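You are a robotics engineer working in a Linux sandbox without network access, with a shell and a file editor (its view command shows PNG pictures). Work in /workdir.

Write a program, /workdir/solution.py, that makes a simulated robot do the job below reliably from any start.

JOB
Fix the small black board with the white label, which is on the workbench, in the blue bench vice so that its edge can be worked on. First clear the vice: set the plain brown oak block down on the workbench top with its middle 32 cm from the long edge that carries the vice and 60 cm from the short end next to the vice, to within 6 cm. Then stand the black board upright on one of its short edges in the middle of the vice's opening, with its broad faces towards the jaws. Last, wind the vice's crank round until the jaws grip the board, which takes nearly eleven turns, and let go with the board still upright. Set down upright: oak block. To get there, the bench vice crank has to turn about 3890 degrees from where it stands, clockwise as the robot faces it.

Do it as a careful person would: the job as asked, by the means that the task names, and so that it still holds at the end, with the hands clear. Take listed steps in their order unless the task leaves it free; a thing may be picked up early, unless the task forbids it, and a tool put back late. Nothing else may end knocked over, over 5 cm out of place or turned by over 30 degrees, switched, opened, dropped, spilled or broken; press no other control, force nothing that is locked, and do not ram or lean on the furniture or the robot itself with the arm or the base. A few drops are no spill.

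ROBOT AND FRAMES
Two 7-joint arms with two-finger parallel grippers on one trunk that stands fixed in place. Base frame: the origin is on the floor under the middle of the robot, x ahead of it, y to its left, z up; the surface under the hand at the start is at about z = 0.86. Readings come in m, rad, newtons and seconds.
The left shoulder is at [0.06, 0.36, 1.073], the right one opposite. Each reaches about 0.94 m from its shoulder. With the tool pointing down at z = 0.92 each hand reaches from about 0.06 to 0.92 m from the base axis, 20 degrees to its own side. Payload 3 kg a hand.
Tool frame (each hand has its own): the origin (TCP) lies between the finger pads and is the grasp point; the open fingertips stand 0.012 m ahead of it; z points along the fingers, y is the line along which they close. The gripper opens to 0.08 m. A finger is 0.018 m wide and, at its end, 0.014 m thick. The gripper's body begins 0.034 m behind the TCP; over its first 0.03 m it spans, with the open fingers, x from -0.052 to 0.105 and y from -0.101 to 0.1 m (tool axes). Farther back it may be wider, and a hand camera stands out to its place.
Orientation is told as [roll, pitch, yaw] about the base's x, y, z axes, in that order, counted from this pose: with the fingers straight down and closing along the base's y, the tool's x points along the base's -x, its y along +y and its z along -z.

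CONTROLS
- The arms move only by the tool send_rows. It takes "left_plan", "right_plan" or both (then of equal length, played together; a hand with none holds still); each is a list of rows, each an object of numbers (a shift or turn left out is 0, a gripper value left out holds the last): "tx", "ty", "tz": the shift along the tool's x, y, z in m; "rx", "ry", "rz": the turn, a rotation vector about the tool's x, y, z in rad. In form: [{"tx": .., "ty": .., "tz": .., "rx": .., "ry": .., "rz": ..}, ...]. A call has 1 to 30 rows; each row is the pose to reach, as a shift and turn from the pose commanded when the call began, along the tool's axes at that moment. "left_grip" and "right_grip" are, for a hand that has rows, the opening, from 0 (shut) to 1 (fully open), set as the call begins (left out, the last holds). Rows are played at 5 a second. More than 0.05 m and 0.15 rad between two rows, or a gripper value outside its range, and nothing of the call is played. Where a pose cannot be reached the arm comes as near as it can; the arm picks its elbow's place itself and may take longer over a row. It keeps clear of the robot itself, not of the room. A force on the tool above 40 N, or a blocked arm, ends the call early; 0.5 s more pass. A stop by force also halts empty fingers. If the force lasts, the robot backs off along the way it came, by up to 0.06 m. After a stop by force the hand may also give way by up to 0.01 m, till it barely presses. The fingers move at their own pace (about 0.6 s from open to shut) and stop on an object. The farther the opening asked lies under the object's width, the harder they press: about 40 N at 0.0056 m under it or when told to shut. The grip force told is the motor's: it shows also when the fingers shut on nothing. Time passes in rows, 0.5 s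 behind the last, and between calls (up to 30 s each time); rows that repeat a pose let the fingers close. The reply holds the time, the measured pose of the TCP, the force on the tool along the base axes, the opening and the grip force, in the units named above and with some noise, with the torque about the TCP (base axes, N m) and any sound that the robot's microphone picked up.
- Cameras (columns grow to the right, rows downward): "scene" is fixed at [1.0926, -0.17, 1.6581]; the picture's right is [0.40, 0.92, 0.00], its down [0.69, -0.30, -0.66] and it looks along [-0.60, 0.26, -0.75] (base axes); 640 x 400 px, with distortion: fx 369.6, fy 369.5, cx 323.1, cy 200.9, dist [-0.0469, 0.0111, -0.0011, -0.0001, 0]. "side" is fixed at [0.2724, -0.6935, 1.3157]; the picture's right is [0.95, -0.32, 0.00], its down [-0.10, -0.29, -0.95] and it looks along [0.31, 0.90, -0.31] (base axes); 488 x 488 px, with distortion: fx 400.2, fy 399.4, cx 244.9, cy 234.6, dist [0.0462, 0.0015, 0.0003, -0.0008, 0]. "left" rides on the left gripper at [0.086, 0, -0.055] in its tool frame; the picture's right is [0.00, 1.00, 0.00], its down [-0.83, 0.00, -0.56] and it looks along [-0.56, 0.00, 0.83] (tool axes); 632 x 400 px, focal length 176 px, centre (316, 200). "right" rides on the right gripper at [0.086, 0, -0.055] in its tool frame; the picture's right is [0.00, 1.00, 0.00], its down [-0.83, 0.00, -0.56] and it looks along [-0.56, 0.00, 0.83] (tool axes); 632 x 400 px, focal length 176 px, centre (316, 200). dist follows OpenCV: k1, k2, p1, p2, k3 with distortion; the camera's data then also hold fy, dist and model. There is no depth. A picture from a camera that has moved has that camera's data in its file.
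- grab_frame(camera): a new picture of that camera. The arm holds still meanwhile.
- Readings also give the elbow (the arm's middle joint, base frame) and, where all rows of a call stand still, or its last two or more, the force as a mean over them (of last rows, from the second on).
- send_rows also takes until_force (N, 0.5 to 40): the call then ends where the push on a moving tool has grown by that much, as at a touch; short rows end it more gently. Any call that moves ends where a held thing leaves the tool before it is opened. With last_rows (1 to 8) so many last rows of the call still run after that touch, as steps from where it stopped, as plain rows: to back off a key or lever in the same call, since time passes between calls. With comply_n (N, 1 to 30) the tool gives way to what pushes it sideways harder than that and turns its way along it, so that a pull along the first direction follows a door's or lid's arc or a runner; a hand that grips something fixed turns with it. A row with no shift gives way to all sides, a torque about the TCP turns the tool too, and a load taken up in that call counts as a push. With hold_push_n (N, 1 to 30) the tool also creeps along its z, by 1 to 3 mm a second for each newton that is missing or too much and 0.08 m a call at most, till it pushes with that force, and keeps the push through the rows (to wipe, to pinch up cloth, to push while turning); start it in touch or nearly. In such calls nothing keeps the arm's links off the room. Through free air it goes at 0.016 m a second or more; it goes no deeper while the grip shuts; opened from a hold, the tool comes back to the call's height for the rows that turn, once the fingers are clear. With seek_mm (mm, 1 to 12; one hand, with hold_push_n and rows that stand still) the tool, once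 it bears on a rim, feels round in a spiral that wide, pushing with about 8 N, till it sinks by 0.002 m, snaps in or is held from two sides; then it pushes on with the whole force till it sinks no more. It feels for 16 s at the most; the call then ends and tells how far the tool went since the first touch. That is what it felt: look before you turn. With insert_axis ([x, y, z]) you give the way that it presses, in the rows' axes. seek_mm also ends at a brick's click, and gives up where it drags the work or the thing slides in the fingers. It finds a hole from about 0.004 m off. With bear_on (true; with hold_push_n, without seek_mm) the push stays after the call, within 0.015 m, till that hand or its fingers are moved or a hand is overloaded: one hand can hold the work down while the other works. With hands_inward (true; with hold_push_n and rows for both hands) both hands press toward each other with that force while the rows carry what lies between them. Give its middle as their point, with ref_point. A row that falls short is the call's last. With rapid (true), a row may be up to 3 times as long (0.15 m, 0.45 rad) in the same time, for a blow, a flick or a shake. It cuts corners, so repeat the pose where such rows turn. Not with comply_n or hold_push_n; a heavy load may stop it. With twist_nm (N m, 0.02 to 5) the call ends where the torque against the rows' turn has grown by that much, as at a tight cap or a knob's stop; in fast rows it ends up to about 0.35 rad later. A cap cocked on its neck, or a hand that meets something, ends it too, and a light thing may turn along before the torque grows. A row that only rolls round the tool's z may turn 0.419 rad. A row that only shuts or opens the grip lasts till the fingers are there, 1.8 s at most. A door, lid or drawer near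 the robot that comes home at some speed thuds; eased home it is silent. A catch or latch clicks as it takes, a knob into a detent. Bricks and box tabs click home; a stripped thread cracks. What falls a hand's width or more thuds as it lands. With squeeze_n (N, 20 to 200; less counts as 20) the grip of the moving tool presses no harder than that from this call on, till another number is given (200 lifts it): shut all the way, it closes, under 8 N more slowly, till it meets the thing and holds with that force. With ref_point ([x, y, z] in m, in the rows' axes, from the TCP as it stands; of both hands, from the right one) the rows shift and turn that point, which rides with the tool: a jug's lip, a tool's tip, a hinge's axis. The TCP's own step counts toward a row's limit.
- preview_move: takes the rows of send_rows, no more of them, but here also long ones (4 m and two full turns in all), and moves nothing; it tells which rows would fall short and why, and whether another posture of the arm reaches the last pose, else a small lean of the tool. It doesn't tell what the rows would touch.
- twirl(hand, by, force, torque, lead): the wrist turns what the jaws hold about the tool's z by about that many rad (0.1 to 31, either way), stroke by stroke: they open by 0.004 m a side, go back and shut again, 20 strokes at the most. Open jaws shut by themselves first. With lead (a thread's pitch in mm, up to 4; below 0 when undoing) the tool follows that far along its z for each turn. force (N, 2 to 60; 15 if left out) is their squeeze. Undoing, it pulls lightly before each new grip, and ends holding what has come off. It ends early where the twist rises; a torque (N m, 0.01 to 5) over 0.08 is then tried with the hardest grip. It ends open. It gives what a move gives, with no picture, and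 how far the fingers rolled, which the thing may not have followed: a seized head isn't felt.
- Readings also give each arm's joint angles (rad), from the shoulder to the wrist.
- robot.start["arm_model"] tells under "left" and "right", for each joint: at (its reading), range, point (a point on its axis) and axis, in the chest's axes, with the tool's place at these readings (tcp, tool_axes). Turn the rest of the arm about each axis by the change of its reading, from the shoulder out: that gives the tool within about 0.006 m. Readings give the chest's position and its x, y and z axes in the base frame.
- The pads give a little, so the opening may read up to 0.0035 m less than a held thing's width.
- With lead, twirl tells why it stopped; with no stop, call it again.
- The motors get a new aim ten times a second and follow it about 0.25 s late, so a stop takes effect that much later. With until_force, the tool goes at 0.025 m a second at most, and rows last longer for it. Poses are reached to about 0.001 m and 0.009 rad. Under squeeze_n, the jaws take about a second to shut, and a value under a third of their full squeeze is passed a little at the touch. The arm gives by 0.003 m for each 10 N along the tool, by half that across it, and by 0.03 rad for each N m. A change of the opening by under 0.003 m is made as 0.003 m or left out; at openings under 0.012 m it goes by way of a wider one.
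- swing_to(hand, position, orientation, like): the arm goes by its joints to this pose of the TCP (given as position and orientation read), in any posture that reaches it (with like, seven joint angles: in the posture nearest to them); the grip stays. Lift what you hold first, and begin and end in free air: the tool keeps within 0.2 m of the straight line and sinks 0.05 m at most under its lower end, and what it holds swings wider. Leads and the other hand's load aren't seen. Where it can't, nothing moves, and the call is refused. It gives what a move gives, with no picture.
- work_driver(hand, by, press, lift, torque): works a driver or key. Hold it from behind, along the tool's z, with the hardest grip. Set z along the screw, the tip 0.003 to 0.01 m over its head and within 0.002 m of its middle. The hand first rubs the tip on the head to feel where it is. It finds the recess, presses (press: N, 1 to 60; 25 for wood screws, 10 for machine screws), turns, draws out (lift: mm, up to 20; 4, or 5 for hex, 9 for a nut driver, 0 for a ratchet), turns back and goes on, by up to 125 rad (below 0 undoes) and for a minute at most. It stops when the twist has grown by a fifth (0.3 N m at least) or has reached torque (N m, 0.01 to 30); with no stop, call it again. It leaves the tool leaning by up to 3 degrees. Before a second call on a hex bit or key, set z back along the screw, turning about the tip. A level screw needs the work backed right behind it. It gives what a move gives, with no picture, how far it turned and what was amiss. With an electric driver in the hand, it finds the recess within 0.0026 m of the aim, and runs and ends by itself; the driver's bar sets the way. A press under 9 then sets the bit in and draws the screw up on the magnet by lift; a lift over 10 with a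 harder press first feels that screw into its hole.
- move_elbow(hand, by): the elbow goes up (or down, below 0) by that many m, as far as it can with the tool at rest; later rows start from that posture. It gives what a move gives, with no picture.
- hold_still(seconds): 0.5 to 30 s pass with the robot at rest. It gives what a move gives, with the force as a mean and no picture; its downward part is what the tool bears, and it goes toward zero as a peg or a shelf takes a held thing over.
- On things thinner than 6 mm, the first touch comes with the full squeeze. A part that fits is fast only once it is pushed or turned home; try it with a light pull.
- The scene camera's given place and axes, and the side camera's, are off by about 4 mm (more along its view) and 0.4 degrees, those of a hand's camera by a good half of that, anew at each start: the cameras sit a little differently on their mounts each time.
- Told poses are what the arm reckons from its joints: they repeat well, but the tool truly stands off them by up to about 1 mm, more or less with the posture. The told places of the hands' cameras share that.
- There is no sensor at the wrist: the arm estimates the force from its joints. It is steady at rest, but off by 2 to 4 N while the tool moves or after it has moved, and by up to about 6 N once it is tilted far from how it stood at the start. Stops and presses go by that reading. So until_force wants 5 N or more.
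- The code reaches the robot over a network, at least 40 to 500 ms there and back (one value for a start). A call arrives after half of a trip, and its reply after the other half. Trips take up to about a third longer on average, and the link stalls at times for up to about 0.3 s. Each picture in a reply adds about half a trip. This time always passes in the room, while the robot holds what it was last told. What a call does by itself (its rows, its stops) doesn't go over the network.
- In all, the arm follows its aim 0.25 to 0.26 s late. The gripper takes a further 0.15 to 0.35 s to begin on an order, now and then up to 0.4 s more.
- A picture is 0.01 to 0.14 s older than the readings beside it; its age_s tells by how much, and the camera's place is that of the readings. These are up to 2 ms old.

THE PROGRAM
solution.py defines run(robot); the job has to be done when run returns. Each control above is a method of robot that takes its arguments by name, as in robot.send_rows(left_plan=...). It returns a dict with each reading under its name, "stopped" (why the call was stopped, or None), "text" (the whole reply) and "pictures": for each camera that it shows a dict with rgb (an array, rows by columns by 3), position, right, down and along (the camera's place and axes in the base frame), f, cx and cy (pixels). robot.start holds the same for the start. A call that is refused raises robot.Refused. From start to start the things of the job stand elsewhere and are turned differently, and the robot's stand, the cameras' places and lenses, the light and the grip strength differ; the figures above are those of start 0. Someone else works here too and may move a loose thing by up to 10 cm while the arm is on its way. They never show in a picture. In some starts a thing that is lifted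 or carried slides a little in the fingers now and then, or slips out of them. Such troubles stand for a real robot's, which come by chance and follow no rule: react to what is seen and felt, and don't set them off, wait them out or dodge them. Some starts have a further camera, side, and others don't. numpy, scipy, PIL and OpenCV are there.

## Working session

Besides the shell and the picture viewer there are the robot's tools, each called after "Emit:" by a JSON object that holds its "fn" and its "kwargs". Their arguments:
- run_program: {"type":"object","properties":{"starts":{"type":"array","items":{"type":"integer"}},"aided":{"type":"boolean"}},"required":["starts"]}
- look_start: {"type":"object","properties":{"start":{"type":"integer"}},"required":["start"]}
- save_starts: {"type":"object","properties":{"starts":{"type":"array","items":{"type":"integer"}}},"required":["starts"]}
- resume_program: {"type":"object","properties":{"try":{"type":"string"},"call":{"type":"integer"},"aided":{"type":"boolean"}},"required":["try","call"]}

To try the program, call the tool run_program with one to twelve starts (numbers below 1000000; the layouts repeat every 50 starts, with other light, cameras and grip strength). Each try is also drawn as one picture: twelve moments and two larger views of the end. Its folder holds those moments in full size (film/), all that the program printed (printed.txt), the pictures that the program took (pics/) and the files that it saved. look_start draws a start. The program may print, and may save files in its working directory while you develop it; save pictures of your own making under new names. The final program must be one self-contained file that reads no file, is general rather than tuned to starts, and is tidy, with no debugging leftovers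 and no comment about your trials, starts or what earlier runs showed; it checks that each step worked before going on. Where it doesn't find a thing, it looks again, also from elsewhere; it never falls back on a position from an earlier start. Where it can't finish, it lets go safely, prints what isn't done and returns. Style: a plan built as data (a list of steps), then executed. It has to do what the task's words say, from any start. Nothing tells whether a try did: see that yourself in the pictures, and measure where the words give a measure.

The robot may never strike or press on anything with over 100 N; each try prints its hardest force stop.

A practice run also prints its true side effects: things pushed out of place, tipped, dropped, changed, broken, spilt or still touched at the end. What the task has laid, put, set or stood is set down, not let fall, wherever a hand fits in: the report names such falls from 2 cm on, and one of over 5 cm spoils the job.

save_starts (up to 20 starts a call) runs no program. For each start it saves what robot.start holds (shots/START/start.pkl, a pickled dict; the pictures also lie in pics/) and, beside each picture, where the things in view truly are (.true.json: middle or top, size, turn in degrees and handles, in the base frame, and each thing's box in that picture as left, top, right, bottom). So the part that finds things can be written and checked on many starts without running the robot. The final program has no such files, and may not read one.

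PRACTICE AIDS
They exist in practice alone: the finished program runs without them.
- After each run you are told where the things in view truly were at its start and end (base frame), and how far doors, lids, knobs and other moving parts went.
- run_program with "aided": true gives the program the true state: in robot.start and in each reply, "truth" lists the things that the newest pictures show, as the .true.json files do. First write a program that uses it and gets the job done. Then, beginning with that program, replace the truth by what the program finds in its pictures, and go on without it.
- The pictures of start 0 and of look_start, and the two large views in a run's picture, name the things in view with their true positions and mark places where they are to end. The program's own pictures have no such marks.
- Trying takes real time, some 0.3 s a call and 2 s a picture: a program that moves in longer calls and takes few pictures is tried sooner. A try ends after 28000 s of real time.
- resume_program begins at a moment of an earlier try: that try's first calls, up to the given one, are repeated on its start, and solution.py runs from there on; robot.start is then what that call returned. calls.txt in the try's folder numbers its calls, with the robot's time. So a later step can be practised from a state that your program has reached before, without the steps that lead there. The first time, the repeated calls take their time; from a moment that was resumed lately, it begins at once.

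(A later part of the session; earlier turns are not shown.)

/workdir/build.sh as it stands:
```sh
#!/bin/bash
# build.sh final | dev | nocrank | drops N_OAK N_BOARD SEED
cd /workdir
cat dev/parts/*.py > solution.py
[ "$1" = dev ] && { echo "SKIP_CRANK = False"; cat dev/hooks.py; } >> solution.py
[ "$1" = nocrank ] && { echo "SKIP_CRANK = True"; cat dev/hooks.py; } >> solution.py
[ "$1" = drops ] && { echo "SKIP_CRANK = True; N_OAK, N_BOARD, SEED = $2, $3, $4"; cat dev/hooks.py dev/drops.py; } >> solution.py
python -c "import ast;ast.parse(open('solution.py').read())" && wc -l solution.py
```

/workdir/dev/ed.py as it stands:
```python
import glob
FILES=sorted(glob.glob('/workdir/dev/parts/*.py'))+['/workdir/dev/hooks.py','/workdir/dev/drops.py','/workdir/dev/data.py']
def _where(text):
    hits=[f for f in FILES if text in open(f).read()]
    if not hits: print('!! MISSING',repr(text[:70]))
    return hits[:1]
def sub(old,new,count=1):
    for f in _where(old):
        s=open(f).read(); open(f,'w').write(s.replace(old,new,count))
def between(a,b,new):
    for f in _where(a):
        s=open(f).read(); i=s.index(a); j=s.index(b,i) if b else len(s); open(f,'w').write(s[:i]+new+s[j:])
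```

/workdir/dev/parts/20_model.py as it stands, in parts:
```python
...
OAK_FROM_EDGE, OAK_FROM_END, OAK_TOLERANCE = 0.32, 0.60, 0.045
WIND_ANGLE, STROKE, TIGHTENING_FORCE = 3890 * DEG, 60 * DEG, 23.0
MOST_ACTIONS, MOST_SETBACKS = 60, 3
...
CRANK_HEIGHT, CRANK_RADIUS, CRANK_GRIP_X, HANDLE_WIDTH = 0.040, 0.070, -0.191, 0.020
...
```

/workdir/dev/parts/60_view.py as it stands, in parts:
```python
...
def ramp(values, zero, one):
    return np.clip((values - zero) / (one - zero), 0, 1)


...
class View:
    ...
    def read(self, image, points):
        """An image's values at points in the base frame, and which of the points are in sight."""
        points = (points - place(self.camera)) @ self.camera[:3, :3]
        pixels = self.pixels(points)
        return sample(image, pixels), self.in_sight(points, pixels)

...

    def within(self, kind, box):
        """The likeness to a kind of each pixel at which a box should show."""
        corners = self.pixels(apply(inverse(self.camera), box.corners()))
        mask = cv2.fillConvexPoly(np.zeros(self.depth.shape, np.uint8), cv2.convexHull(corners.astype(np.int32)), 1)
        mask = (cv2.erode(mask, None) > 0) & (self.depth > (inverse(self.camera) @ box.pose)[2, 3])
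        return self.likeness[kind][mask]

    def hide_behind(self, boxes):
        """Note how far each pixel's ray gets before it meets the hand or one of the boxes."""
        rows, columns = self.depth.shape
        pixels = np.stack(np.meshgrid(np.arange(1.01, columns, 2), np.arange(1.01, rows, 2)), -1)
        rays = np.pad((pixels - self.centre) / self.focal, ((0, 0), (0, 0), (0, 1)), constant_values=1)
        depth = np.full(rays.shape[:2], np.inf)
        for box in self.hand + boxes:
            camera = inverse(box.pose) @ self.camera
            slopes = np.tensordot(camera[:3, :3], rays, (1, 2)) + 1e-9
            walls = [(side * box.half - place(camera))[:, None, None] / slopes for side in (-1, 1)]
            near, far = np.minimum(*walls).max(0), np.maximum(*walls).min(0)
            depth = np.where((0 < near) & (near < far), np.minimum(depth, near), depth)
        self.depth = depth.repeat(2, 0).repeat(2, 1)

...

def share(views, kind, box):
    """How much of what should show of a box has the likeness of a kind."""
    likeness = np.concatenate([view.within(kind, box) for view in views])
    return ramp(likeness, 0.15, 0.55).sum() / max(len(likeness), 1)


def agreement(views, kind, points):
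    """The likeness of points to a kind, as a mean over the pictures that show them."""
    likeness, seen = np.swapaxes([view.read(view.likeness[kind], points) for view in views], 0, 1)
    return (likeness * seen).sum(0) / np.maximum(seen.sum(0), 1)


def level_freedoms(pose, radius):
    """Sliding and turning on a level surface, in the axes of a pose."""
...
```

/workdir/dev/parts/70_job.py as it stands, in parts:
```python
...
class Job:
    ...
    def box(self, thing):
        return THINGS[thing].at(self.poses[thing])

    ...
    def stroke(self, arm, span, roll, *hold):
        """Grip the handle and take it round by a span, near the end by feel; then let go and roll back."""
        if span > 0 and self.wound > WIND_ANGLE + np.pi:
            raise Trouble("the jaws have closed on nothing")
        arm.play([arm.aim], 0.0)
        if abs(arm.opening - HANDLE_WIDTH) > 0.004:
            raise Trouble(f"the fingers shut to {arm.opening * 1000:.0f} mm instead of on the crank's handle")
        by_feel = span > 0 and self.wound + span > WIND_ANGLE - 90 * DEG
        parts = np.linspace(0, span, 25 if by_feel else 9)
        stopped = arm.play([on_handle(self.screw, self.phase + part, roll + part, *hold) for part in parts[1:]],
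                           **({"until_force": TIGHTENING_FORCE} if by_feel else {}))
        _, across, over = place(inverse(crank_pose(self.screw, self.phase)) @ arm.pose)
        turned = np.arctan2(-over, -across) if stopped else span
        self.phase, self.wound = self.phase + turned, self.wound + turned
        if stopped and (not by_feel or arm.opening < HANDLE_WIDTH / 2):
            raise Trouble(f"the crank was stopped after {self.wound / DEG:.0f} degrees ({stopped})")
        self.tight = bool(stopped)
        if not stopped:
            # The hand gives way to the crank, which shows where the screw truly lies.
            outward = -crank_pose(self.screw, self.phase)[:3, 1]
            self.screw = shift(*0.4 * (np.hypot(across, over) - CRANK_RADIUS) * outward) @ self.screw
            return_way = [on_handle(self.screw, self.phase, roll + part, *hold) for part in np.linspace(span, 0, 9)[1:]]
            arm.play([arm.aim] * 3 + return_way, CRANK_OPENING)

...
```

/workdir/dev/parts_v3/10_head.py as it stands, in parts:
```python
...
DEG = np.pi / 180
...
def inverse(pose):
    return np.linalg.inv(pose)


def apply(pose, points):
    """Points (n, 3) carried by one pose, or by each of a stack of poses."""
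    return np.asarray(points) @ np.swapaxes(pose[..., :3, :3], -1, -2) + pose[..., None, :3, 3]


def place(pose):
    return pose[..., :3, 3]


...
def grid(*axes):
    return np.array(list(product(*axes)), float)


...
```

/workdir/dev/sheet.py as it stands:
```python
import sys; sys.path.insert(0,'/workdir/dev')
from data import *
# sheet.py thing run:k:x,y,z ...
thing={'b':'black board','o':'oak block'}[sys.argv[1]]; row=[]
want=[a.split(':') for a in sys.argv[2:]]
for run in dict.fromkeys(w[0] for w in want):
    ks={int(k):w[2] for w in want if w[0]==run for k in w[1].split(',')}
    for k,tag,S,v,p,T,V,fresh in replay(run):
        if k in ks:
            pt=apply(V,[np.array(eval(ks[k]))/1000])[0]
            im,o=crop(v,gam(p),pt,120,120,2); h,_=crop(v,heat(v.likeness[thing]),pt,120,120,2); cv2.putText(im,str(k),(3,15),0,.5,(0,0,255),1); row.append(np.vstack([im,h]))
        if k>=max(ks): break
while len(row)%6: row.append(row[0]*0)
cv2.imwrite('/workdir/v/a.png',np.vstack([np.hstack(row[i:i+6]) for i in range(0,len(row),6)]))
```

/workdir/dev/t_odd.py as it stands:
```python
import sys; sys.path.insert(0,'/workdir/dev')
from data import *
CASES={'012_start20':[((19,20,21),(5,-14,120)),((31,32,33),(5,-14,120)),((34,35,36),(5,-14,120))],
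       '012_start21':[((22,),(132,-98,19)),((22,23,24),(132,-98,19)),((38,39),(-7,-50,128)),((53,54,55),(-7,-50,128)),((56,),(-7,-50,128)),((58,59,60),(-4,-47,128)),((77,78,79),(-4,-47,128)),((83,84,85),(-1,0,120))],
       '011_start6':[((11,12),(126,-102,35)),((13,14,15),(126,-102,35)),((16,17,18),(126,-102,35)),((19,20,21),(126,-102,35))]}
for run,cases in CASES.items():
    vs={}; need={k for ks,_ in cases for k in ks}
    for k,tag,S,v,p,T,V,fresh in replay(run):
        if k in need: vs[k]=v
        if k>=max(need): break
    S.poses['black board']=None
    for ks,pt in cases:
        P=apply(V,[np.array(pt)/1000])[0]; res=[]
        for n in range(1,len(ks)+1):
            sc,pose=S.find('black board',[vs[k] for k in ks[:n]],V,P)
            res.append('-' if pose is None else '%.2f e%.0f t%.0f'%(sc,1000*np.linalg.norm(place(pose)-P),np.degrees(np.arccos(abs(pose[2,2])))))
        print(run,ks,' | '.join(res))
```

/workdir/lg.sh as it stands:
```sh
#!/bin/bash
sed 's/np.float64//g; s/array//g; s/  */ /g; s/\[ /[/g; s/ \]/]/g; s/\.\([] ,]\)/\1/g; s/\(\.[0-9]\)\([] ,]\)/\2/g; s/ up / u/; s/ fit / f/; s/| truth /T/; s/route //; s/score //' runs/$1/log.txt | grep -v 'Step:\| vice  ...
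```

Emit:
{"fn": "run_program", "kwargs": {"starts": [24,25,26], "aided": true}}

```text
start 24: the program ran to its end; ended at 583 s after 254 calls; force stops 0; side effects: none; picture: runs/013_start24/film.png
truly, at the start (base frame, m): oak block for the vice middle [0.608, -0.226, 1.01], turned -45.0 degrees; assembly bench middle [0.156, -1.004, 0.43], turned -45.0 degrees; finish sample middle [0.651, -0.496, 0.868], turned -42.0 degrees; vice throat top [0.608, -0.226, 0.93], turned -45.0 degrees; bench vice crank middle [0.463, -0.143, 0.9], turned to 0.0 degrees (shut 0.0, open 4680.0); bench vice moving jaw middle [0.565, -0.183, 0.939], slid to 0.0 (shut 0.0, open 0.078); drawer side with dowels first dowel middle [0.198, -0.636, 0.901], slid to 0.0 (shut 0.0, open 0.016); drawer side with dowels second dowel middle [0.283, -0.721, 0.901], slid to 0.0 (shut 0.0, open 0.016)
truly, at the end (base frame, m): oak block for the vice middle [0.471, -0.682, 0.89], turned -45.0 degrees; assembly bench middle [0.156, -1.004, 0.43], turned -45.0 degrees; finish sample middle [0.631, -0.249, 0.98], turned -136.0 degrees; vice throat top [0.608, -0.226, 0.93], turned -45.0 degrees; bench vice crank middle [0.496, -0.109, 0.944], turned to 3865.2 degrees (shut 0.0, open 4680.0); drawer side with dowels second dowel middle [0.283, -0.721, 0.901], slid to 0.0 (shut 0.0, open 0.016); tape measure middle [0.361, -0.884, 0.893], turned -25.0 degrees; drawer side with dowels first dowel middle [0.198, -0.636, 0.901], slid to 0.0 (shut 0.0, open 0.016); drawer side with dowels middle [0.241, -0.679, 0.875], turned -45.0 degrees; batten with started nails third nail middle [0.131, -0.93, 0.913], slid to 0.0 (shut 0.0, open 0.02); batten with started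 nails middle [0.075, -0.873, 0.88], turned -45.0 degrees; first bar clamp spindle middle [0.205, -1.025, 0.872], slid to 0.0 (shut 0.0, open 0.02); spring clamp middle [0.442, -0.989, 0.872], turned 15.0 degrees; first bar clamp sliding jaw middle [0.189, -1.059, 0.872], slid to -0.0 (shut 0.0, open 0.16); bar clamp middle [0.238, -1.106, 0.872], turned -45.0 degrees; first bar clamp screw handle middle [0.266, -1.086, 0.872], turned to 0.0 degrees (shut 0.0, open 2880.0)
truly, parts that move: bench vice crank turns from 0 (shut) to 4680 (open) degrees: 0 at the start, 0 to 3865.3 on the way, 3865.2 at the end; bench vice moving jaw slides from 0 (shut) to 78 (open) mm: 0 at the start, 0 to 64.4 on the way, 64.4 at the end; drawer side with dowels first dowel slides from 0 (shut) to 16 (open) mm: 0 at the start, 0 to 0 on the way, 0 at the end; drawer side with dowels second dowel slides from 0 (shut) to 16 (open) mm: 0 at the start, 0 to 0 on the way, 0 at the end; first bar clamp spindle slides from 0 (shut) to 20 (open) mm: 0 at the start, 0 to 0 on the way, 0 at the end; first bar clamp sliding jaw slides from 0 (shut) to 160 (open) mm: -0 at the start, -0 to -0 on the way, -0 at the end; first bar clamp screw handle turns from 0 (shut) to 2880 (open) degrees: 0 at the start, 0 to 0 on the way, 0 at the end; batten with started nails third nail slides from 0 (shut) to 20 (open) mm: 0 at the start, 0 to 0 on the way, 0 at the end
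The board stands gripped in the vice, an

start 25: the program ran to its end; ended at 601 s after 264 calls; force stops 0; side effects: none; picture: runs/013_start25/film.png
truly, at the start (base frame, m): oak block for the vice middle [0.59, 0.22, 1.01], turned 0.0 degrees; assembly bench middle [0.82, -0.65, 0.43], turned 0.0 degrees; finish sample middle [0.78, 0.044, 0.868], turned -118.0 degrees; vice throat top [0.59, 0.22, 0.93], turned 0.0 degrees; bench vice crank middle [0.428, 0.176, 0.9], turned to 0.0 degrees (shut 0.0, open 4680.0); bench vice moving jaw middle [0.529, 0.22, 0.939], slid to 0.0 (shut 0.0, open 0.078); drawer side with dowels first dowel middle [0.59, -0.36, 0.901], slid to 0.0 (shut 0.0, open 0.016)
truly, at the end (base frame, m): oak block for the vice middle [0.816, -0.203, 0.89], turned 0.0 degrees; assembly bench middle [0.82, -0.65, 0.43], turned 0.0 degrees; finish sample middle [0.622, 0.221, 0.98], turned 90.0 degrees; vice throat top [0.59, 0.22, 0.93], turned 0.0 degrees; bench vice crank middle [0.428, 0.223, 0.944], turned to 3866.5 degrees (shut 0.0, open 4680.0)
truly, parts that move: bench vice crank turns from 0 (shut) to 4680 (open) degrees: 0 at the start, 0 to 3866.5 on the way, 3866.5 at the end; bench vice moving jaw slides from 0 (shut) to 78 (open) mm: 0 at the start, 0 to 64.4 on the way, 64.4 at the end; drawer side with dowels first dowel slides from 0 (shut) to 16 (open) mm: 0 at the start, 0 to 0 on the way, 0 at the end; drawer side with dowels second dowel slides from 0 (shut) to 16 (open) mm: 0 at the start, 0 to 0 on the way, 0 at the end; first bar clamp spindle slides from 0 (shut) to 20 (open) mm: 0 at the start, 0 to 0 on the way, 0 at the end; first bar clamp sliding jaw slides from 0 (shut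) to 160 (open) mm: -0 at the start, -0 to -0 on the way, -0 at the end; first bar clamp screw handle turns from 0 (shut) to 2880 (open) degrees: 0 at the start, 0 to 0 on the way, 0 at the end; first butt hinge leaf turns from 0 (shut) to 175 (open) degrees: 0 at the start, 0 to 0 on the way, 0 at the end
The board stands gripped in the vice, an

start 26: the program ran to its end; ended at 727 s after 321 calls; force stops 0; side effects: none; picture: runs/013_start26/film.png
truly, at the start (base frame, m): oak block for the vice middle [0.59, 0.22, 1.01], turned 0.0 degrees; assembly bench middle [0.82, -0.65, 0.43], turned 0.0 degrees; finish sample middle [0.765, 0.012, 0.868], turned -140.0 degrees; vice throat top [0.59, 0.22, 0.93], turned 0.0 degrees; bench vice crank middle [0.428, 0.176, 0.9], turned to 0.0 degrees (shut 0.0, open 4680.0); bench vice moving jaw middle [0.529, 0.22, 0.939], slid to 0.0 (shut 0.0, open 0.078); drawer side with dowels first dowel middle [0.59, -0.36, 0.901], slid to 0.0 (shut 0.0, open 0.016); drawer side with dowels second dowel middle [0.71, -0.36, 0.901], slid to 0.0 (shut 0.0, open 0.016); drawer side with dowels middle [0.65, -0.36, 0.875], turned 0.0 degrees
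truly, at the end (base frame, m): oak block for the vice middle [0.819, -0.201, 0.89], turned 0.0 degrees; assembly bench middle [0.82, -0.65, 0.43], turned 0.0 degrees; finish sample middle [0.622, 0.219, 0.98], turned -90.0 degrees; vice throat top [0.59, 0.22, 0.93], turned 0.0 degrees; bench vice crank middle [0.428, 0.223, 0.944], turned to 3865.7 degrees (shut 0.0, open 4680.0)
truly, parts that move: bench vice crank turns from 0 (shut) to 4680 (open) degrees: 0 at the start, 0 to 3865.7 on the way, 3865.7 at the end; bench vice moving jaw slides from 0 (shut) to 78 (open) mm: 0 at the start, 0 to 64.4 on the way, 64.4 at the end; drawer side with dowels first dowel slides from 0 (shut) to 16 (open) mm: 0 at the start, 0 to 0 on the way, 0 at the end; drawer side with dowels second dowel slides from 0 (shut) to 16 (open) mm: 0 at the start, 0 to 0 on the way, 0 at the end; batten with started nails first nail slides from 0 (shut) to 20 (open) mm: 0 at the start, 0 to 0 on the way, 0 at the end; batten with started nails second nail slides from 0 (shut) to 20 (open) mm: 0 at the start, 0 to 0 on the way, 0 at the end; batten with started nails third nail slides from 0 (shut) to 20 (open) mm: 0 at the start, 0 to 0 on the way, 0 at the end; first bar clamp spindle slides from 0 (shut) to 20 (open) mm: 0 at the start, 0 to 0 on the way, 0 at the end
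The board stands gripped in the vice, an
```

```bash
cd /workdir; for s in 24 25 26; do grep 'stroke\|phase' runs/013_start$s/log.txt | tail -7 | cut -c1-150; done; W=130 ./lg.sh 013_start26; grep -l 'stroke 38' runs/0*/log.txt | head; ls runs/00[3-7]*/
```

```text
 137    stroke 240 295.0 [3.2 0.8 6.5] [0.1 0.6 0.9] 0.0198
 144    stroke 300 356.2 [ 3.7 -6.   1.8] [-0.8 -0.8 -0.4] 0.0198
 152    stroke 360 416.4 [-2.   0.3  1.3] [-0.5  1.3 -0. ] 0.0198
 544    stroke 3720 3776.0 [-3.1  2.  -4.1] [-0.7  0.7 -0.1] 0.0198
 555    stroke 3780 3834.6 [ 4.   4.3 -2.5] [ 1.1  1.6 -0.6] 0.0196
 564    stroke 3840 3865.3 [ 4.5  5.4 -7.4] [25.  24.7  5.3] 0.0194
 568    vice [ 0.609 -0.226  0.86 ] (array([0.9, 0.4, 0. ]), np.float64(-0.37)) phase 3866 wound 3870 3865.2
 144    stroke 240 294.8 [0.7 2.7 0.8] [0.2 1.9 0.9] 0.0198
 151    stroke 300 356.2 [-1.  -2.8  2.1] [ 0.4 -0.2  1.1] 0.0198
 158    stroke 360 416.0 [ 0.2 -5.9  1. ] [ 0.8 -1.   0.9] 0.0198
 546    stroke 3720 3775.7 [ 0.5  1.2 -6.2] [ 0.4  0.5 -1.4] 0.0198
 556    stroke 3780 3836.0 [ 2.6  2.5 -3.6] [ 0.9  0.8 -0.6] 0.0198
 565    stroke 3840 3866.5 [ 2.9  0.1 -2. ] [ 0.6 34.2  7.7] 0.0195
 568    vice [0.589 0.219 0.86 ] (array([-1.1, -0.7,  0. ]), np.float64(-0.06)) phase 3868 wound 3871 3866.5
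 153    stroke 240 292.1 [0.9 2.4 6.7] [-0.4  2.1  1.7] 0.0198
 160    stroke 300 355.0 [1.2 2.3 5.7] [-0.1  0.9  0.7] 0.0198
 167    stroke 360 414.3 [-1.2 -2.6  9.4] [ 0.  -0.3  1.3] 0.0198
 547    stroke 3720 3773.7 [-0.2  3.1 -0.2] [-0.1  0.3 -1.5] 0.0198
 557    stroke 3780 3833.6 [-2.7  2.8  2.8] [-0.3  1.  -0.9] 0.0198
 566    stroke 3840 3865.7 [0.5 2.1 3.3] [ 0.1 32.7  6.3] 0.0193
 570    vice [0.589 0.219 0.86 ] (array([-0.8, -0.5,  0. ]), np.float64(0.19)) phase 3867 wound 3872 3865.7
 9 phase -6 0.0
 9 check g2 oak [5 -0 150] u[0 0 1] f0.67 T[0 0 150] tilt 0 err 5 dyaw -0.3
 12 find1 g3 bla [175 -208 8] u[0 0 1] f0.89 T[175 -208 8] tilt 0 err 0 dyaw 0.4
 12 carry/move_oak right 0.18 (([231, -422, 30]), 0)
 29 check g4 oak [3 0 150] u[0 0 1] f0.72 T[0 0 150] tilt 0 err 3 dyaw -0.3
 51 set down 0 mm above
 55 check g5 oak [230 -421 30] u[0 0 1] f0.65 T[229 -421 30] tilt 0 err 1 dyaw -0.3
 55 carry/stand_board left -0.31 (([-1, -0, 120]), -40)
 68 check g6 bla [175 -208 8] u[0 0 1] f0.84 T[175 -208 8] tilt 0 err 0 dyaw 0.6
 85 held g7 ('CHANGE', ([1, -0 , 2]), ([0 , 4, 0])) ('err', ([3 , 0, -2]), 90, 85) 0.0699 35.5
 92 set down 1 mm above
 95 check g8 bla [-0 -1 120] u[-1 0 -0] f0.54 T[1 0 120] tilt 90 err 1 
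 95 work_crank/wind right -0.10 [0.79, 1.31, 3.14]
 116 phase -5 0.0
 586 CHECKFAIL g10 bla [31 -1 120] u[1 0 0] f0.27 T[32 -1 120] tilt 90 err 0 
 591 CHECKFAIL g11 bla [32 -0 120] u[1 0 0] f0.39 T[32 -1 120] tilt 90 err 0 
 594 find1 g12 bla [41 -3 120] u[1 -0 0] f0.24 T[32 -1 120] tilt 90 err 9 BIG
 597 find2 g13 bla [32 -1 120] u[1 0 0] f0.42 T[32 -1 120] tilt 90 err 0 
 601 find3 g14 bla [32 -1 120] u[1 -0 0] f0.40 T[32 -1 120] tilt 90 err 0 
 610 find1 g15 bla [459 -233 50] u[1 0 0] f0.35 T[32 -1 120] tilt 90 err 491 BIG
 624 find2 g16 bla [34 -32 155] u[0 1 0] f0.39 T[32 -1 120] tilt 90 err 47 BIG
 634 find3 g17 bla [483 -211 35] u[0 1 0] f0.25 T[32 -1 120] tilt 90 err 505 BIG
 644 find1 g18 bla NONE T[32 -1 120] tilt 90
 646 find2 g19 bla [6 10 128] u[0 0 1] f0.32 T[32 -1 120] tilt 90 err 29 BIG
 651 find3 g20 bla [505 -214 35] u[0 1 0] f0.31 T[32 -1 120] tilt 90 err 526 BIG
 666 find1 g21 bla [317 -659 8] u[0 0 1] f0.33 T[32 -1 120] tilt 90 err 725 BIG
 670 find2 g22 bla [447 -664 8] u[0 0 1] f0.34 T[32 -1 120] tilt 90 err 791 BIG
 675 find3 g23 bla [452 -665 8] u[0 0 1] f0.39 T[32 -1 120] tilt 90 err 794 BIG
 682 find1 g24 bla [32 -3 120] u[1 -0 0] f0.61 T[32 -1 120] tilt 90 err 2 
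 694 find2 g25 bla [31 -27 120] u[1 -0 0] f0.17 T[32 -1 120] tilt 90 err 26 BIG
 698 find3 g26 bla [37 9 127] u[0.19 0.98 -0.06] f0.41 T[32 -1 120] tilt 90 err 14 BIG
 706 find1 g27 bla [30 -0 170] u[1 0 0] f0.45 T[32 -1 120] tilt 90 err 50 BIG
 709 find2 g28 bla [32 -0 120] u[1 0 0] f0.62 T[32 -1 120] tilt 90 err 0 
 713 find3 g29 bla [32 -0 120] u[1 -0 0] f0.65 T[32 -1 120] tilt 90 err 0 
 722 check g30 oak [229 -421 30] u[0 0 1] f0.68 T[229 -421 30] tilt 0 err 0 dyaw 0.9
 727 The board stands gripped in the vice, and the oak block is at its place.
runs/010_start13/log.txt
runs/010_start4/log.txt
runs/010_start5/log.txt
runs/013_start24/log.txt
runs/013_start25/log.txt
runs/013_start26/log.txt
runs/003_start2/:
calls.txt
film
film.png
g_01_left.pkl
g_02_left.pkl
g_03_right.pkl
g_04_right.pkl
g_05_right.pkl
g_06_right.pkl
g_07_right.pkl
g_08_right.pkl
g_09_right.pkl
g_10_right.pkl
g_11_scene.pkl
g_12_right.pkl
g_13_right.pkl
g_14_right.pkl
g_15_right.pkl
g_16_right.pkl
g_17_right.pkl
g_18_right.pkl
g_19_right.pkl
pics
printed.txt
solution.py

runs/004_start2/:
calls.txt
film
film.png
g_01_left.pkl
g_02_left.pkl
g_03_left.pkl
g_04_left.pkl
g_05_left.pkl
pics
printed.txt
solution.py

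runs/005_start2/:
calls.txt
film
film.png
g_01_left.pkl
g_02_left.pkl
g_03_left.pkl
g_04_left.pkl
g_05_left.pkl
g_06_left.pkl
g_07_left.pkl
g_08_left.pkl
g_09_left.pkl
g_10_scene.pkl
g_11_left.pkl
g_12_left.pkl
pics
printed.txt
solution.py

runs/006_start2/:
calls.txt
film
film.png
pics
printed.txt
solution.py

runs/007_start2/:
calls.txt
film
film.png
pics
printed.txt
solution.py
```

```bash
cd /workdir && tail -22 runs/007_start2/printed.txt | cut -c1-170; tail -8 runs/006_start2/printed.txt | cut -c1-170; python dev/sheet.py b 013_start26:10,11,12,13,14,24:32,-1,130 013_start24:10,11:32,0,130 013_start25:9,10,11:32,0,130; grep 'check\|CHECK' runs/013_start2[45]/log.txt | tail -20 | grep bla | cut -c1-120
```

```text
shut t 530 ph 3795 3794.7 F(x,r,t) [0.6   0.928 0.373] d [ 0.2   -0.212  0.039] w 0.0194 30.7 q [ 1.141  0.709  0.178  1.74  -1.892  1.204  0.087] [0.621, 0.22, 0.98] 90 
turn t 531 ph 3810 3809.6 F(x,r,t) [ 2.3    1.715 -2.029] d [ 0.2   -0.119 -0.162] w 0.0194 30.4 q [ 1.136  0.66   0.176  1.803 -1.967  1.22   0.387] [0.621, 0.22, 0.98] 
open t 533 ph 3810 3809.6 F(x,r,t) [0.1   1.343 0.726] d [-0.9   -0.288  0.744] w 0.0343 0.2 q [ 1.138  0.656  0.178  1.782 -1.885  1.197  0.075] [0.621, 0.22, 0.98] 90 1
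shut t 534 ph 3810 3809.6 F(x,r,t) [0.3   1.183 1.049] d [-0.6   -0.288  0.744] w 0.0201 30.2 q [ 1.138  0.656  0.178  1.782 -1.885  1.197  0.077] [0.621, 0.22, 0.98] 90 
turn t 535 ph 3825 3824.3 F(x,r,t) [-2.9    0.636 -3.748] d [-0.7   -0.209  0.212] w 0.0201 30.1 q [ 1.129  0.604  0.176  1.857 -1.965  1.211  0.394] [0.622, 0.22, 0.98] 
open t 537 ph 3825 3824.3 F(x,r,t) [-0.2    0.212  0.354] d [-0.9    0.074  0.495] w 0.034 0.1 q [ 1.129  0.6    0.176  1.833 -1.88   1.187  0.075] [0.622, 0.22, 0.98] 90
shut t 538 ph 3825 3824.2 F(x,r,t) [0.2   0.071 1.061] d [0.3   0.074 0.354] w 0.0194 29.8 q [ 1.129  0.602  0.176  1.831 -1.881  1.185  0.075] [0.622, 0.22, 0.98] 90 179
turn t 539 ph 3840 3839.3 F(x,r,t) [ 0.9   -0.395 -3.115] d [ 0.2   -0.046  0.436] w 0.0194 30.0 q [ 1.119  0.548  0.173  1.916 -1.967  1.201  0.393] [0.622, 0.22, 0.98] 
open t 541 ph 3840 3839.4 F(x,r,t) [-0.7    1.339  0.08 ] d [-0.1    0.697  0.749] w 0.0343 0.1 q [ 1.121  0.546  0.175  1.89  -1.88   1.178  0.079] [0.622, 0.22, 0.98] 9
shut t 542 ph 3840 3839.3 F(x,r,t) [-0.5    1.239  0.254] d [-0.1    0.611  0.699] w 0.0201 29.9 q [ 1.121  0.546  0.175  1.89  -1.88   1.178  0.08 ] [0.622, 0.22, 0.98] 
turn t 543 ph 3855 3853.7 F(x,r,t) [ 2.     0.465 -5.984] d [-0.1    0.233 -0.541] w 0.0201 30.2 q [ 1.11   0.497  0.173  1.976 -1.97   1.199  0.414] [0.622, 0.22, 0.98] 
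open t 546 ph 3855 3853.8 F(x,r,t) [-0.3    0.026 -0.097] d [-0.4    0.29   0.406] w 0.034 0.0 q [ 1.112  0.494  0.171  1.957 -1.887  1.173  0.099] [0.622, 0.22, 0.98] 90
shut t 547 ph 3855 3853.9 F(x,r,t) [ 0.5    2.732 -0.924] d [-0.1    0.851  0.246] w 0.0194 30.2 q [ 1.112  0.494  0.171  1.955 -1.888  1.173  0.101] [0.622, 0.22, 0.98] 
turn t 548 ph 3870 3865.9 F(x,r,t) [  2.    1.6 -13.7] d [-0.3  0.9 -3.4] w 0.0197 30.5 q [ 1.1    0.456  0.171  2.033 -1.977  1.189  0.419] [0.622, 0.22, 0.98] 90 92.0 N
open t 551 ph 3870 3865.9 F(x,r,t) [ 0.1  1.4 -0.6] d [-0.5  0.9 -0.2] w 0.0337 0.0 q [ 1.101  0.449  0.171  2.018 -1.892  1.168  0.115] [0.622, 0.22, 0.98] 90 89.0 None
shut t 552 ph 3870 3865.9 F(x,r,t) [ 1.3  3.7 -6.6] d [-0.3  2.9 -1.8] w 0.0197 30.6 q [ 1.101  0.449  0.171  2.014 -1.895  1.168  0.126] [0.622, 0.22, 0.98] 90 91.0 None
turn t 553 ph 3885 3869.0 F(x,r,t) [  5.3    -0.698 -34.288] d [ -1.3     3.844 -12.643] w 0.0194 29.9 q [ 1.091  0.422  0.173  2.075 -1.99   1.183  0.447] [0.622, 0.22, 
open t 556 ph 3885 3868.9 F(x,r,t) [-0.6   10.262 -9.997] d [-0.6    5.497 -3.769] w 0.0364 6.0 q [ 1.093  0.408  0.168  2.077 -1.918  1.169  0.155] [0.622, 0.22, 0.98] 9
shut t 557 ph 3885 3868.9 F(x,r,t) [  2.1   16.94 -28.35] d [ -0.5    10.242 -11.562] w 0.0177 30.0 q [ 1.093  0.407  0.169  2.065 -1.927  1.166  0.154] [0.622, 0.22, 0.9
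turn t 558 ph 3900 3868.6 F(x,r,t) [ 0.4    0.939 -0.773] d [0. 0. 0.] w 0.0 21.8 q [ 1.08   0.398  0.166  2.154 -2.016  1.201  0.49 ] [0.622, 0.22, 0.98] 90 32.0 None
open t 560 ph 3900 3868.6 F(x,r,t) [-0.3    3.344 -1.007] d [-0.1    1.553 -0.666] w 0.0343 0.6 q [ 1.082  0.393  0.164  2.131 -1.932  1.171  0.19 ] [0.622, 0.22, 0.98] 9
end t 561 ph 3900 3868.6 F(x,r,t) [ 0.9    0.679 -0.623] d [ 0.015 -0.08   0.727] w 0.034 0.0 q [ 1.145  0.3    0.23   2.248 -1.831  1.251  0.194] [0.622, 0.22, 0.98] 90 
right_grip_width: 0.0799
right_grip_force: 0.0
right_joint angles: [-0.963, -0.302, -0.031, 2.101, -0.014, 1.297, 0.012]
right_elbow: [0.049, -0.349, 1.3991]
left joints allow a turn about the tool's z of: [1.92, -4.189]
chest position: [0.0001, -0.0001, 1.0731]
chest axes: [[1.0, 0.0001, -0.0002], [-0.0001, 1.0, 0.0], [0.0002, 0.0, 1.0]]
[0.765 0.363 1.003] [0.765 0.364 1.002]
runs/013_start24/log.txt:  57    check g6 bla [ 222.  -160.5    8. ] up [0. 0. 1.] fit 0.81 | truth [ 221.3 -160.5    8.
runs/013_start24/log.txt:  84    CHECKFAIL g8 bla [ -0.6   0.7 120. ] up [-1. -0.  0.] fit 0.69 | truth [ -1.4   0.  120
runs/013_start24/log.txt:  88    check g9 bla [  0.5   1.  120. ] up [-1. -0.  0.] fit 0.67 | truth [ -1.4   0.  120. ] 
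runs/013_start24/log.txt: 575    check g11 bla [ 32.5   0.6 120. ] up [1. 0. 0.] fit 0.58 | truth [ 32.5   0.  120. ] ti
runs/013_start25/log.txt:  65    check g6 bla [ 188.9 -176.6    8. ] up [0. 0. 1.] fit 0.75 | truth [ 190. -176.    8.] 
runs/013_start25/log.txt:  95    check g8 bla [  2.1   0.1 120. ] up [-1. -0.  0.] fit 0.65 | truth [  0.   1. 120.] til
runs/013_start25/log.txt: 585    check g10 bla [ 31.7  -0.1 120. ] up [1. 0. 0.] fit 0.56 | truth [ 32.   1. 120.] tilt 
```

View /workdir/v/a.png

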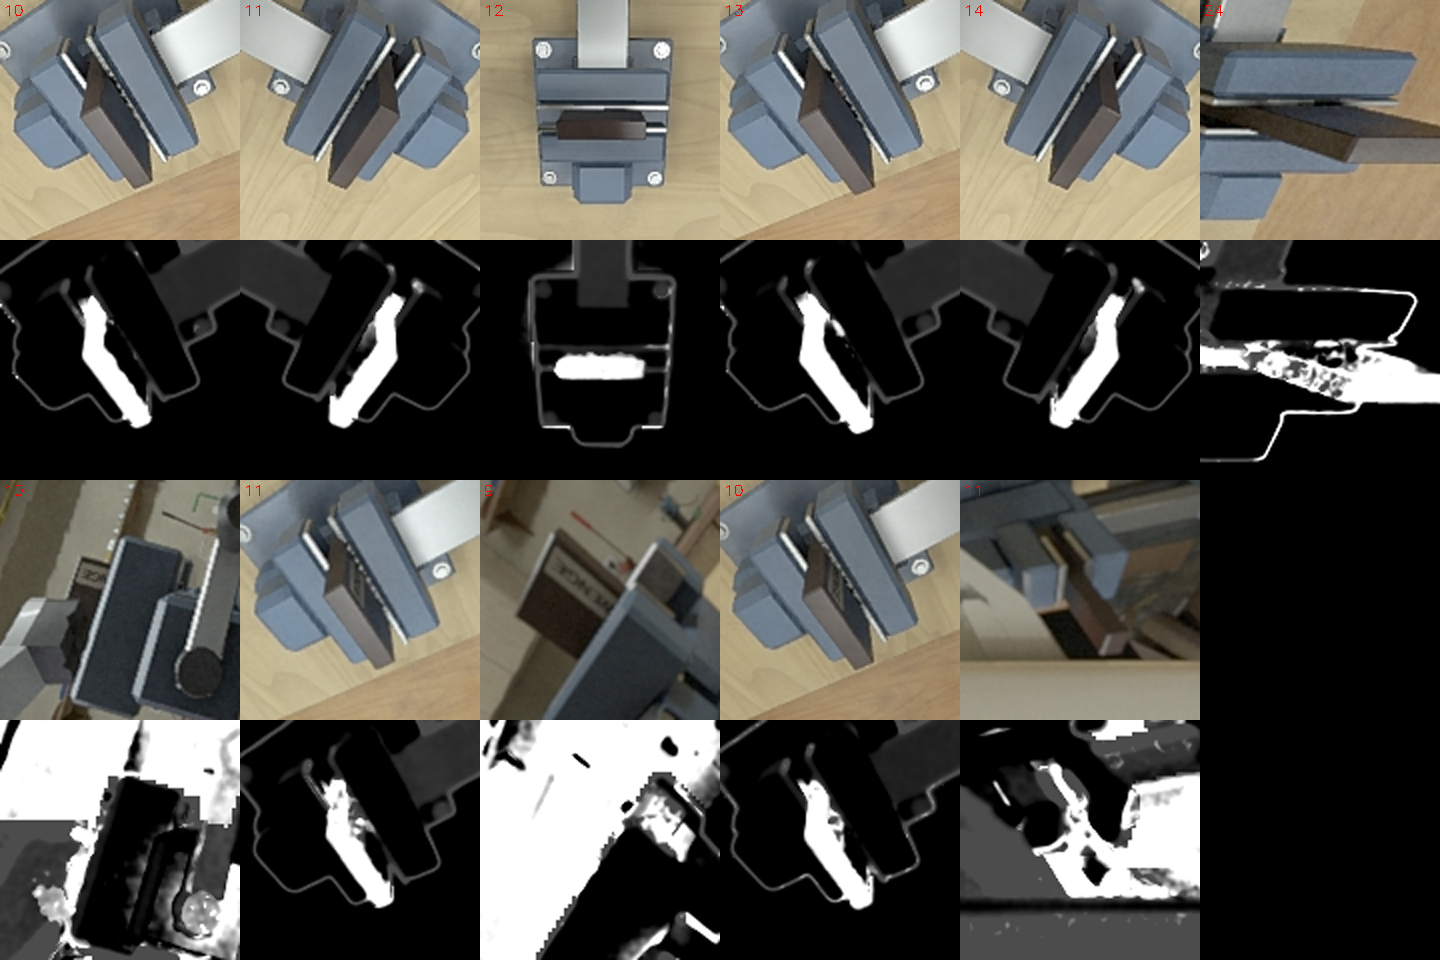

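```bash
cd /workdir && cat > /tmp/e.py <<'E'
import sys; sys.path.insert(0,'dev')
from ed import *
between("    def within(self","    def hide_behind","")
between("def share(views","def agreement",'''def share(views, kind, box):
    """How much of a box has the likeness of a kind. Grazed faces mirror other things, so they count for little."""
    steps, likeness, weights = np.linspace(-0.7, 0.7, 8), [], []
    for view, axis, side in product(views, range(3), (-1, 1)):
        face = np.roll(grid(steps, steps, [side]), axis + 1, 1) * box.half
        eye = place(inverse(box.pose) @ view.camera) - face.mean(0)
        values, seen = view.read(view.likeness[kind], apply(box.pose, face))
        likeness.append(ramp(values, 0.15, 0.55))
        weights.append(seen * max(side * eye[axis] / np.linalg.norm(eye), 0) ** 3 / box.half[axis] + 1e-9)
    return np.average(likeness, weights=weights)


''')
sub('''        if stopped and (not by_feel or arm.opening < HANDLE_WIDTH / 2):''','''        if stopped and (not by_feel or self.wound < WIND_ANGLE - 40 * DEG or arm.opening < HANDLE_WIDTH / 2):''')
sub("60 * DEG, 23.0","60 * DEG, 28.0")
E
python /tmp/e.py; sed -i "s/^       '011_start6'/       '013_start26':[((12,13,14),(32,-1,120)),((10,),(32,-1,120)),((11,),(32,-1,120))],\n&/" dev/t_odd.py; ./build.sh dev; (python dev/t_odd.py 2>/dev/null > /tmp/odd.txt &  python dev/t_check.py runs/011* runs/010* runs/013* > /tmp/chk.txt 2>&1; wait); cat /tmp/odd.txt; sed 's/np.float64//g' /tmp/chk.txt
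```

```text
1681 solution.py
012_start20 (19, 20, 21) 0.67 e3 t90 | 0.60 e1 t90 | 0.60 e1 t90
012_start20 (31, 32, 33) 0.60 e149 t90 | 0.43 e2 t90 | 0.46 e3 t90
012_start20 (34, 35, 36) 0.73 e8 t90 | 0.56 e1 t90 | 0.60 e1 t90
012_start21 (22,) 0.82 e12 t0
012_start21 (22, 23, 24) 0.82 e12 t0 | 0.58 e292 t90 | 0.68 e2 t14
012_start21 (38, 39) 0.65 e1 t0 | 0.65 e1 t0
012_start21 (53, 54, 55) 0.72 e1 t0 | 0.64 e1 t0 | 0.64 e1 t0
012_start21 (56,) 0.79 e0 t0
012_start21 (58, 59, 60) 0.65 e1 t0 | 0.69 e1 tnan | 0.69 e1 tnan
012_start21 (77, 78, 79) 0.71 e1 t0 | 0.63 e1 t0 | 0.67 e0 t0
012_start21 (83, 84, 85) 0.79 e1 t90 | 0.70 e1 t90 | 0.65 e1 t90
013_start26 (12, 13, 14) 0.62 e20 t90 | 0.67 e1 t90 | 0.68 e1 t90
013_start26 (10,) 0.70 e1 t90
013_start26 (11,) 0.75 e1 t90
011_start6 (11, 12) 0.70 e1 t90 | 0.64 e1 t90
011_start6 (13, 14, 15) 0.66 e1 t90 | 0.56 e0 t90 | 0.56 e0 t90
011_start6 (16, 17, 18) 0.50 e2 t90 | 0.50 e1 t90 | 0.40 e2 t90
011_start6 (19, 20, 21) 0.64 e1 t90 | 0.57 e0 t90 | 0.61 e1 t90
blaB 89 score [0.56 0.6  0.68 0.71] share [0.86 0.97 1.  ] err [1.04 2.31 7.03] bad [0.43 0.46 0.49]
    low: [('10_start4', 7, 'confirm', (0.56), (0.16)), ('3_start26', 5, 't_carry', (0.56), (0.27)), ('1_start11', 15, 'confirm', (0.56), (0.17)), ('1_start16', 6, 'confirm', (0.56), (0.17)), ('11_start6', 6, 'confirm', (0.6), (0.4))]
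blaV 28 score [0.38 0.51 0.66 0.7 ] share [0.84 0.9  0.94] err [ 1.44  4.68 10.25] bad [0.39 0.44 0.48]
    low: [('3_start26', 8, 't_carry', (0.38), (0.18)), ('10_start5', 10, 't_carry', (0.45), (0.17)), ('0_start13', 10, 't_carry', (0.62), (0.16)), ('10_start5', 11, 'ft_view', (0.63), (0.21)), ('1_start23', 14, 't_carry', (0.64), (0.15))]
oakB 33 score [0.59 0.6  0.64 0.69] share [1. 1. 1.] err [0.91 2.22 3.24] bad [0.39 0.43 0.51]
    low: [('0_start13', 15, 'ht_view', (0.59), (0.3)), ('3_start25', 5, 't_carry', (0.6), (0.18)), ('3_start25', 11, 'ht_view', (0.6), (0.27)), ('10_start4', 17, 'ht_view', (0.61), (0.3)), ('1_start12', 5, 't_carry', (0.61), (0.16))]
oakV 63 score [0.44 0.48 0.6  0.65] share [0.99 1.   1.  ] err [1.69 5.91 8.25] bad [0.45 0.46 0.57]
    low: [('0_start23', 29, 'ht_view', (0.44), (0.18)), ('0_start23', 7, 'ht_view', (0.44), (0.18)), ('0_start23', 18, 'ht_view', (0.44), (0.18)), ('1_start15', 4, 'confirm', (0.48), (0.16)), ('0_start13', 5, 'confirm', (0.48), (0.15))]
```

```bash
cd /workdir && ./build.sh drops 1 2 1
```

```text
1707 solution.py
```

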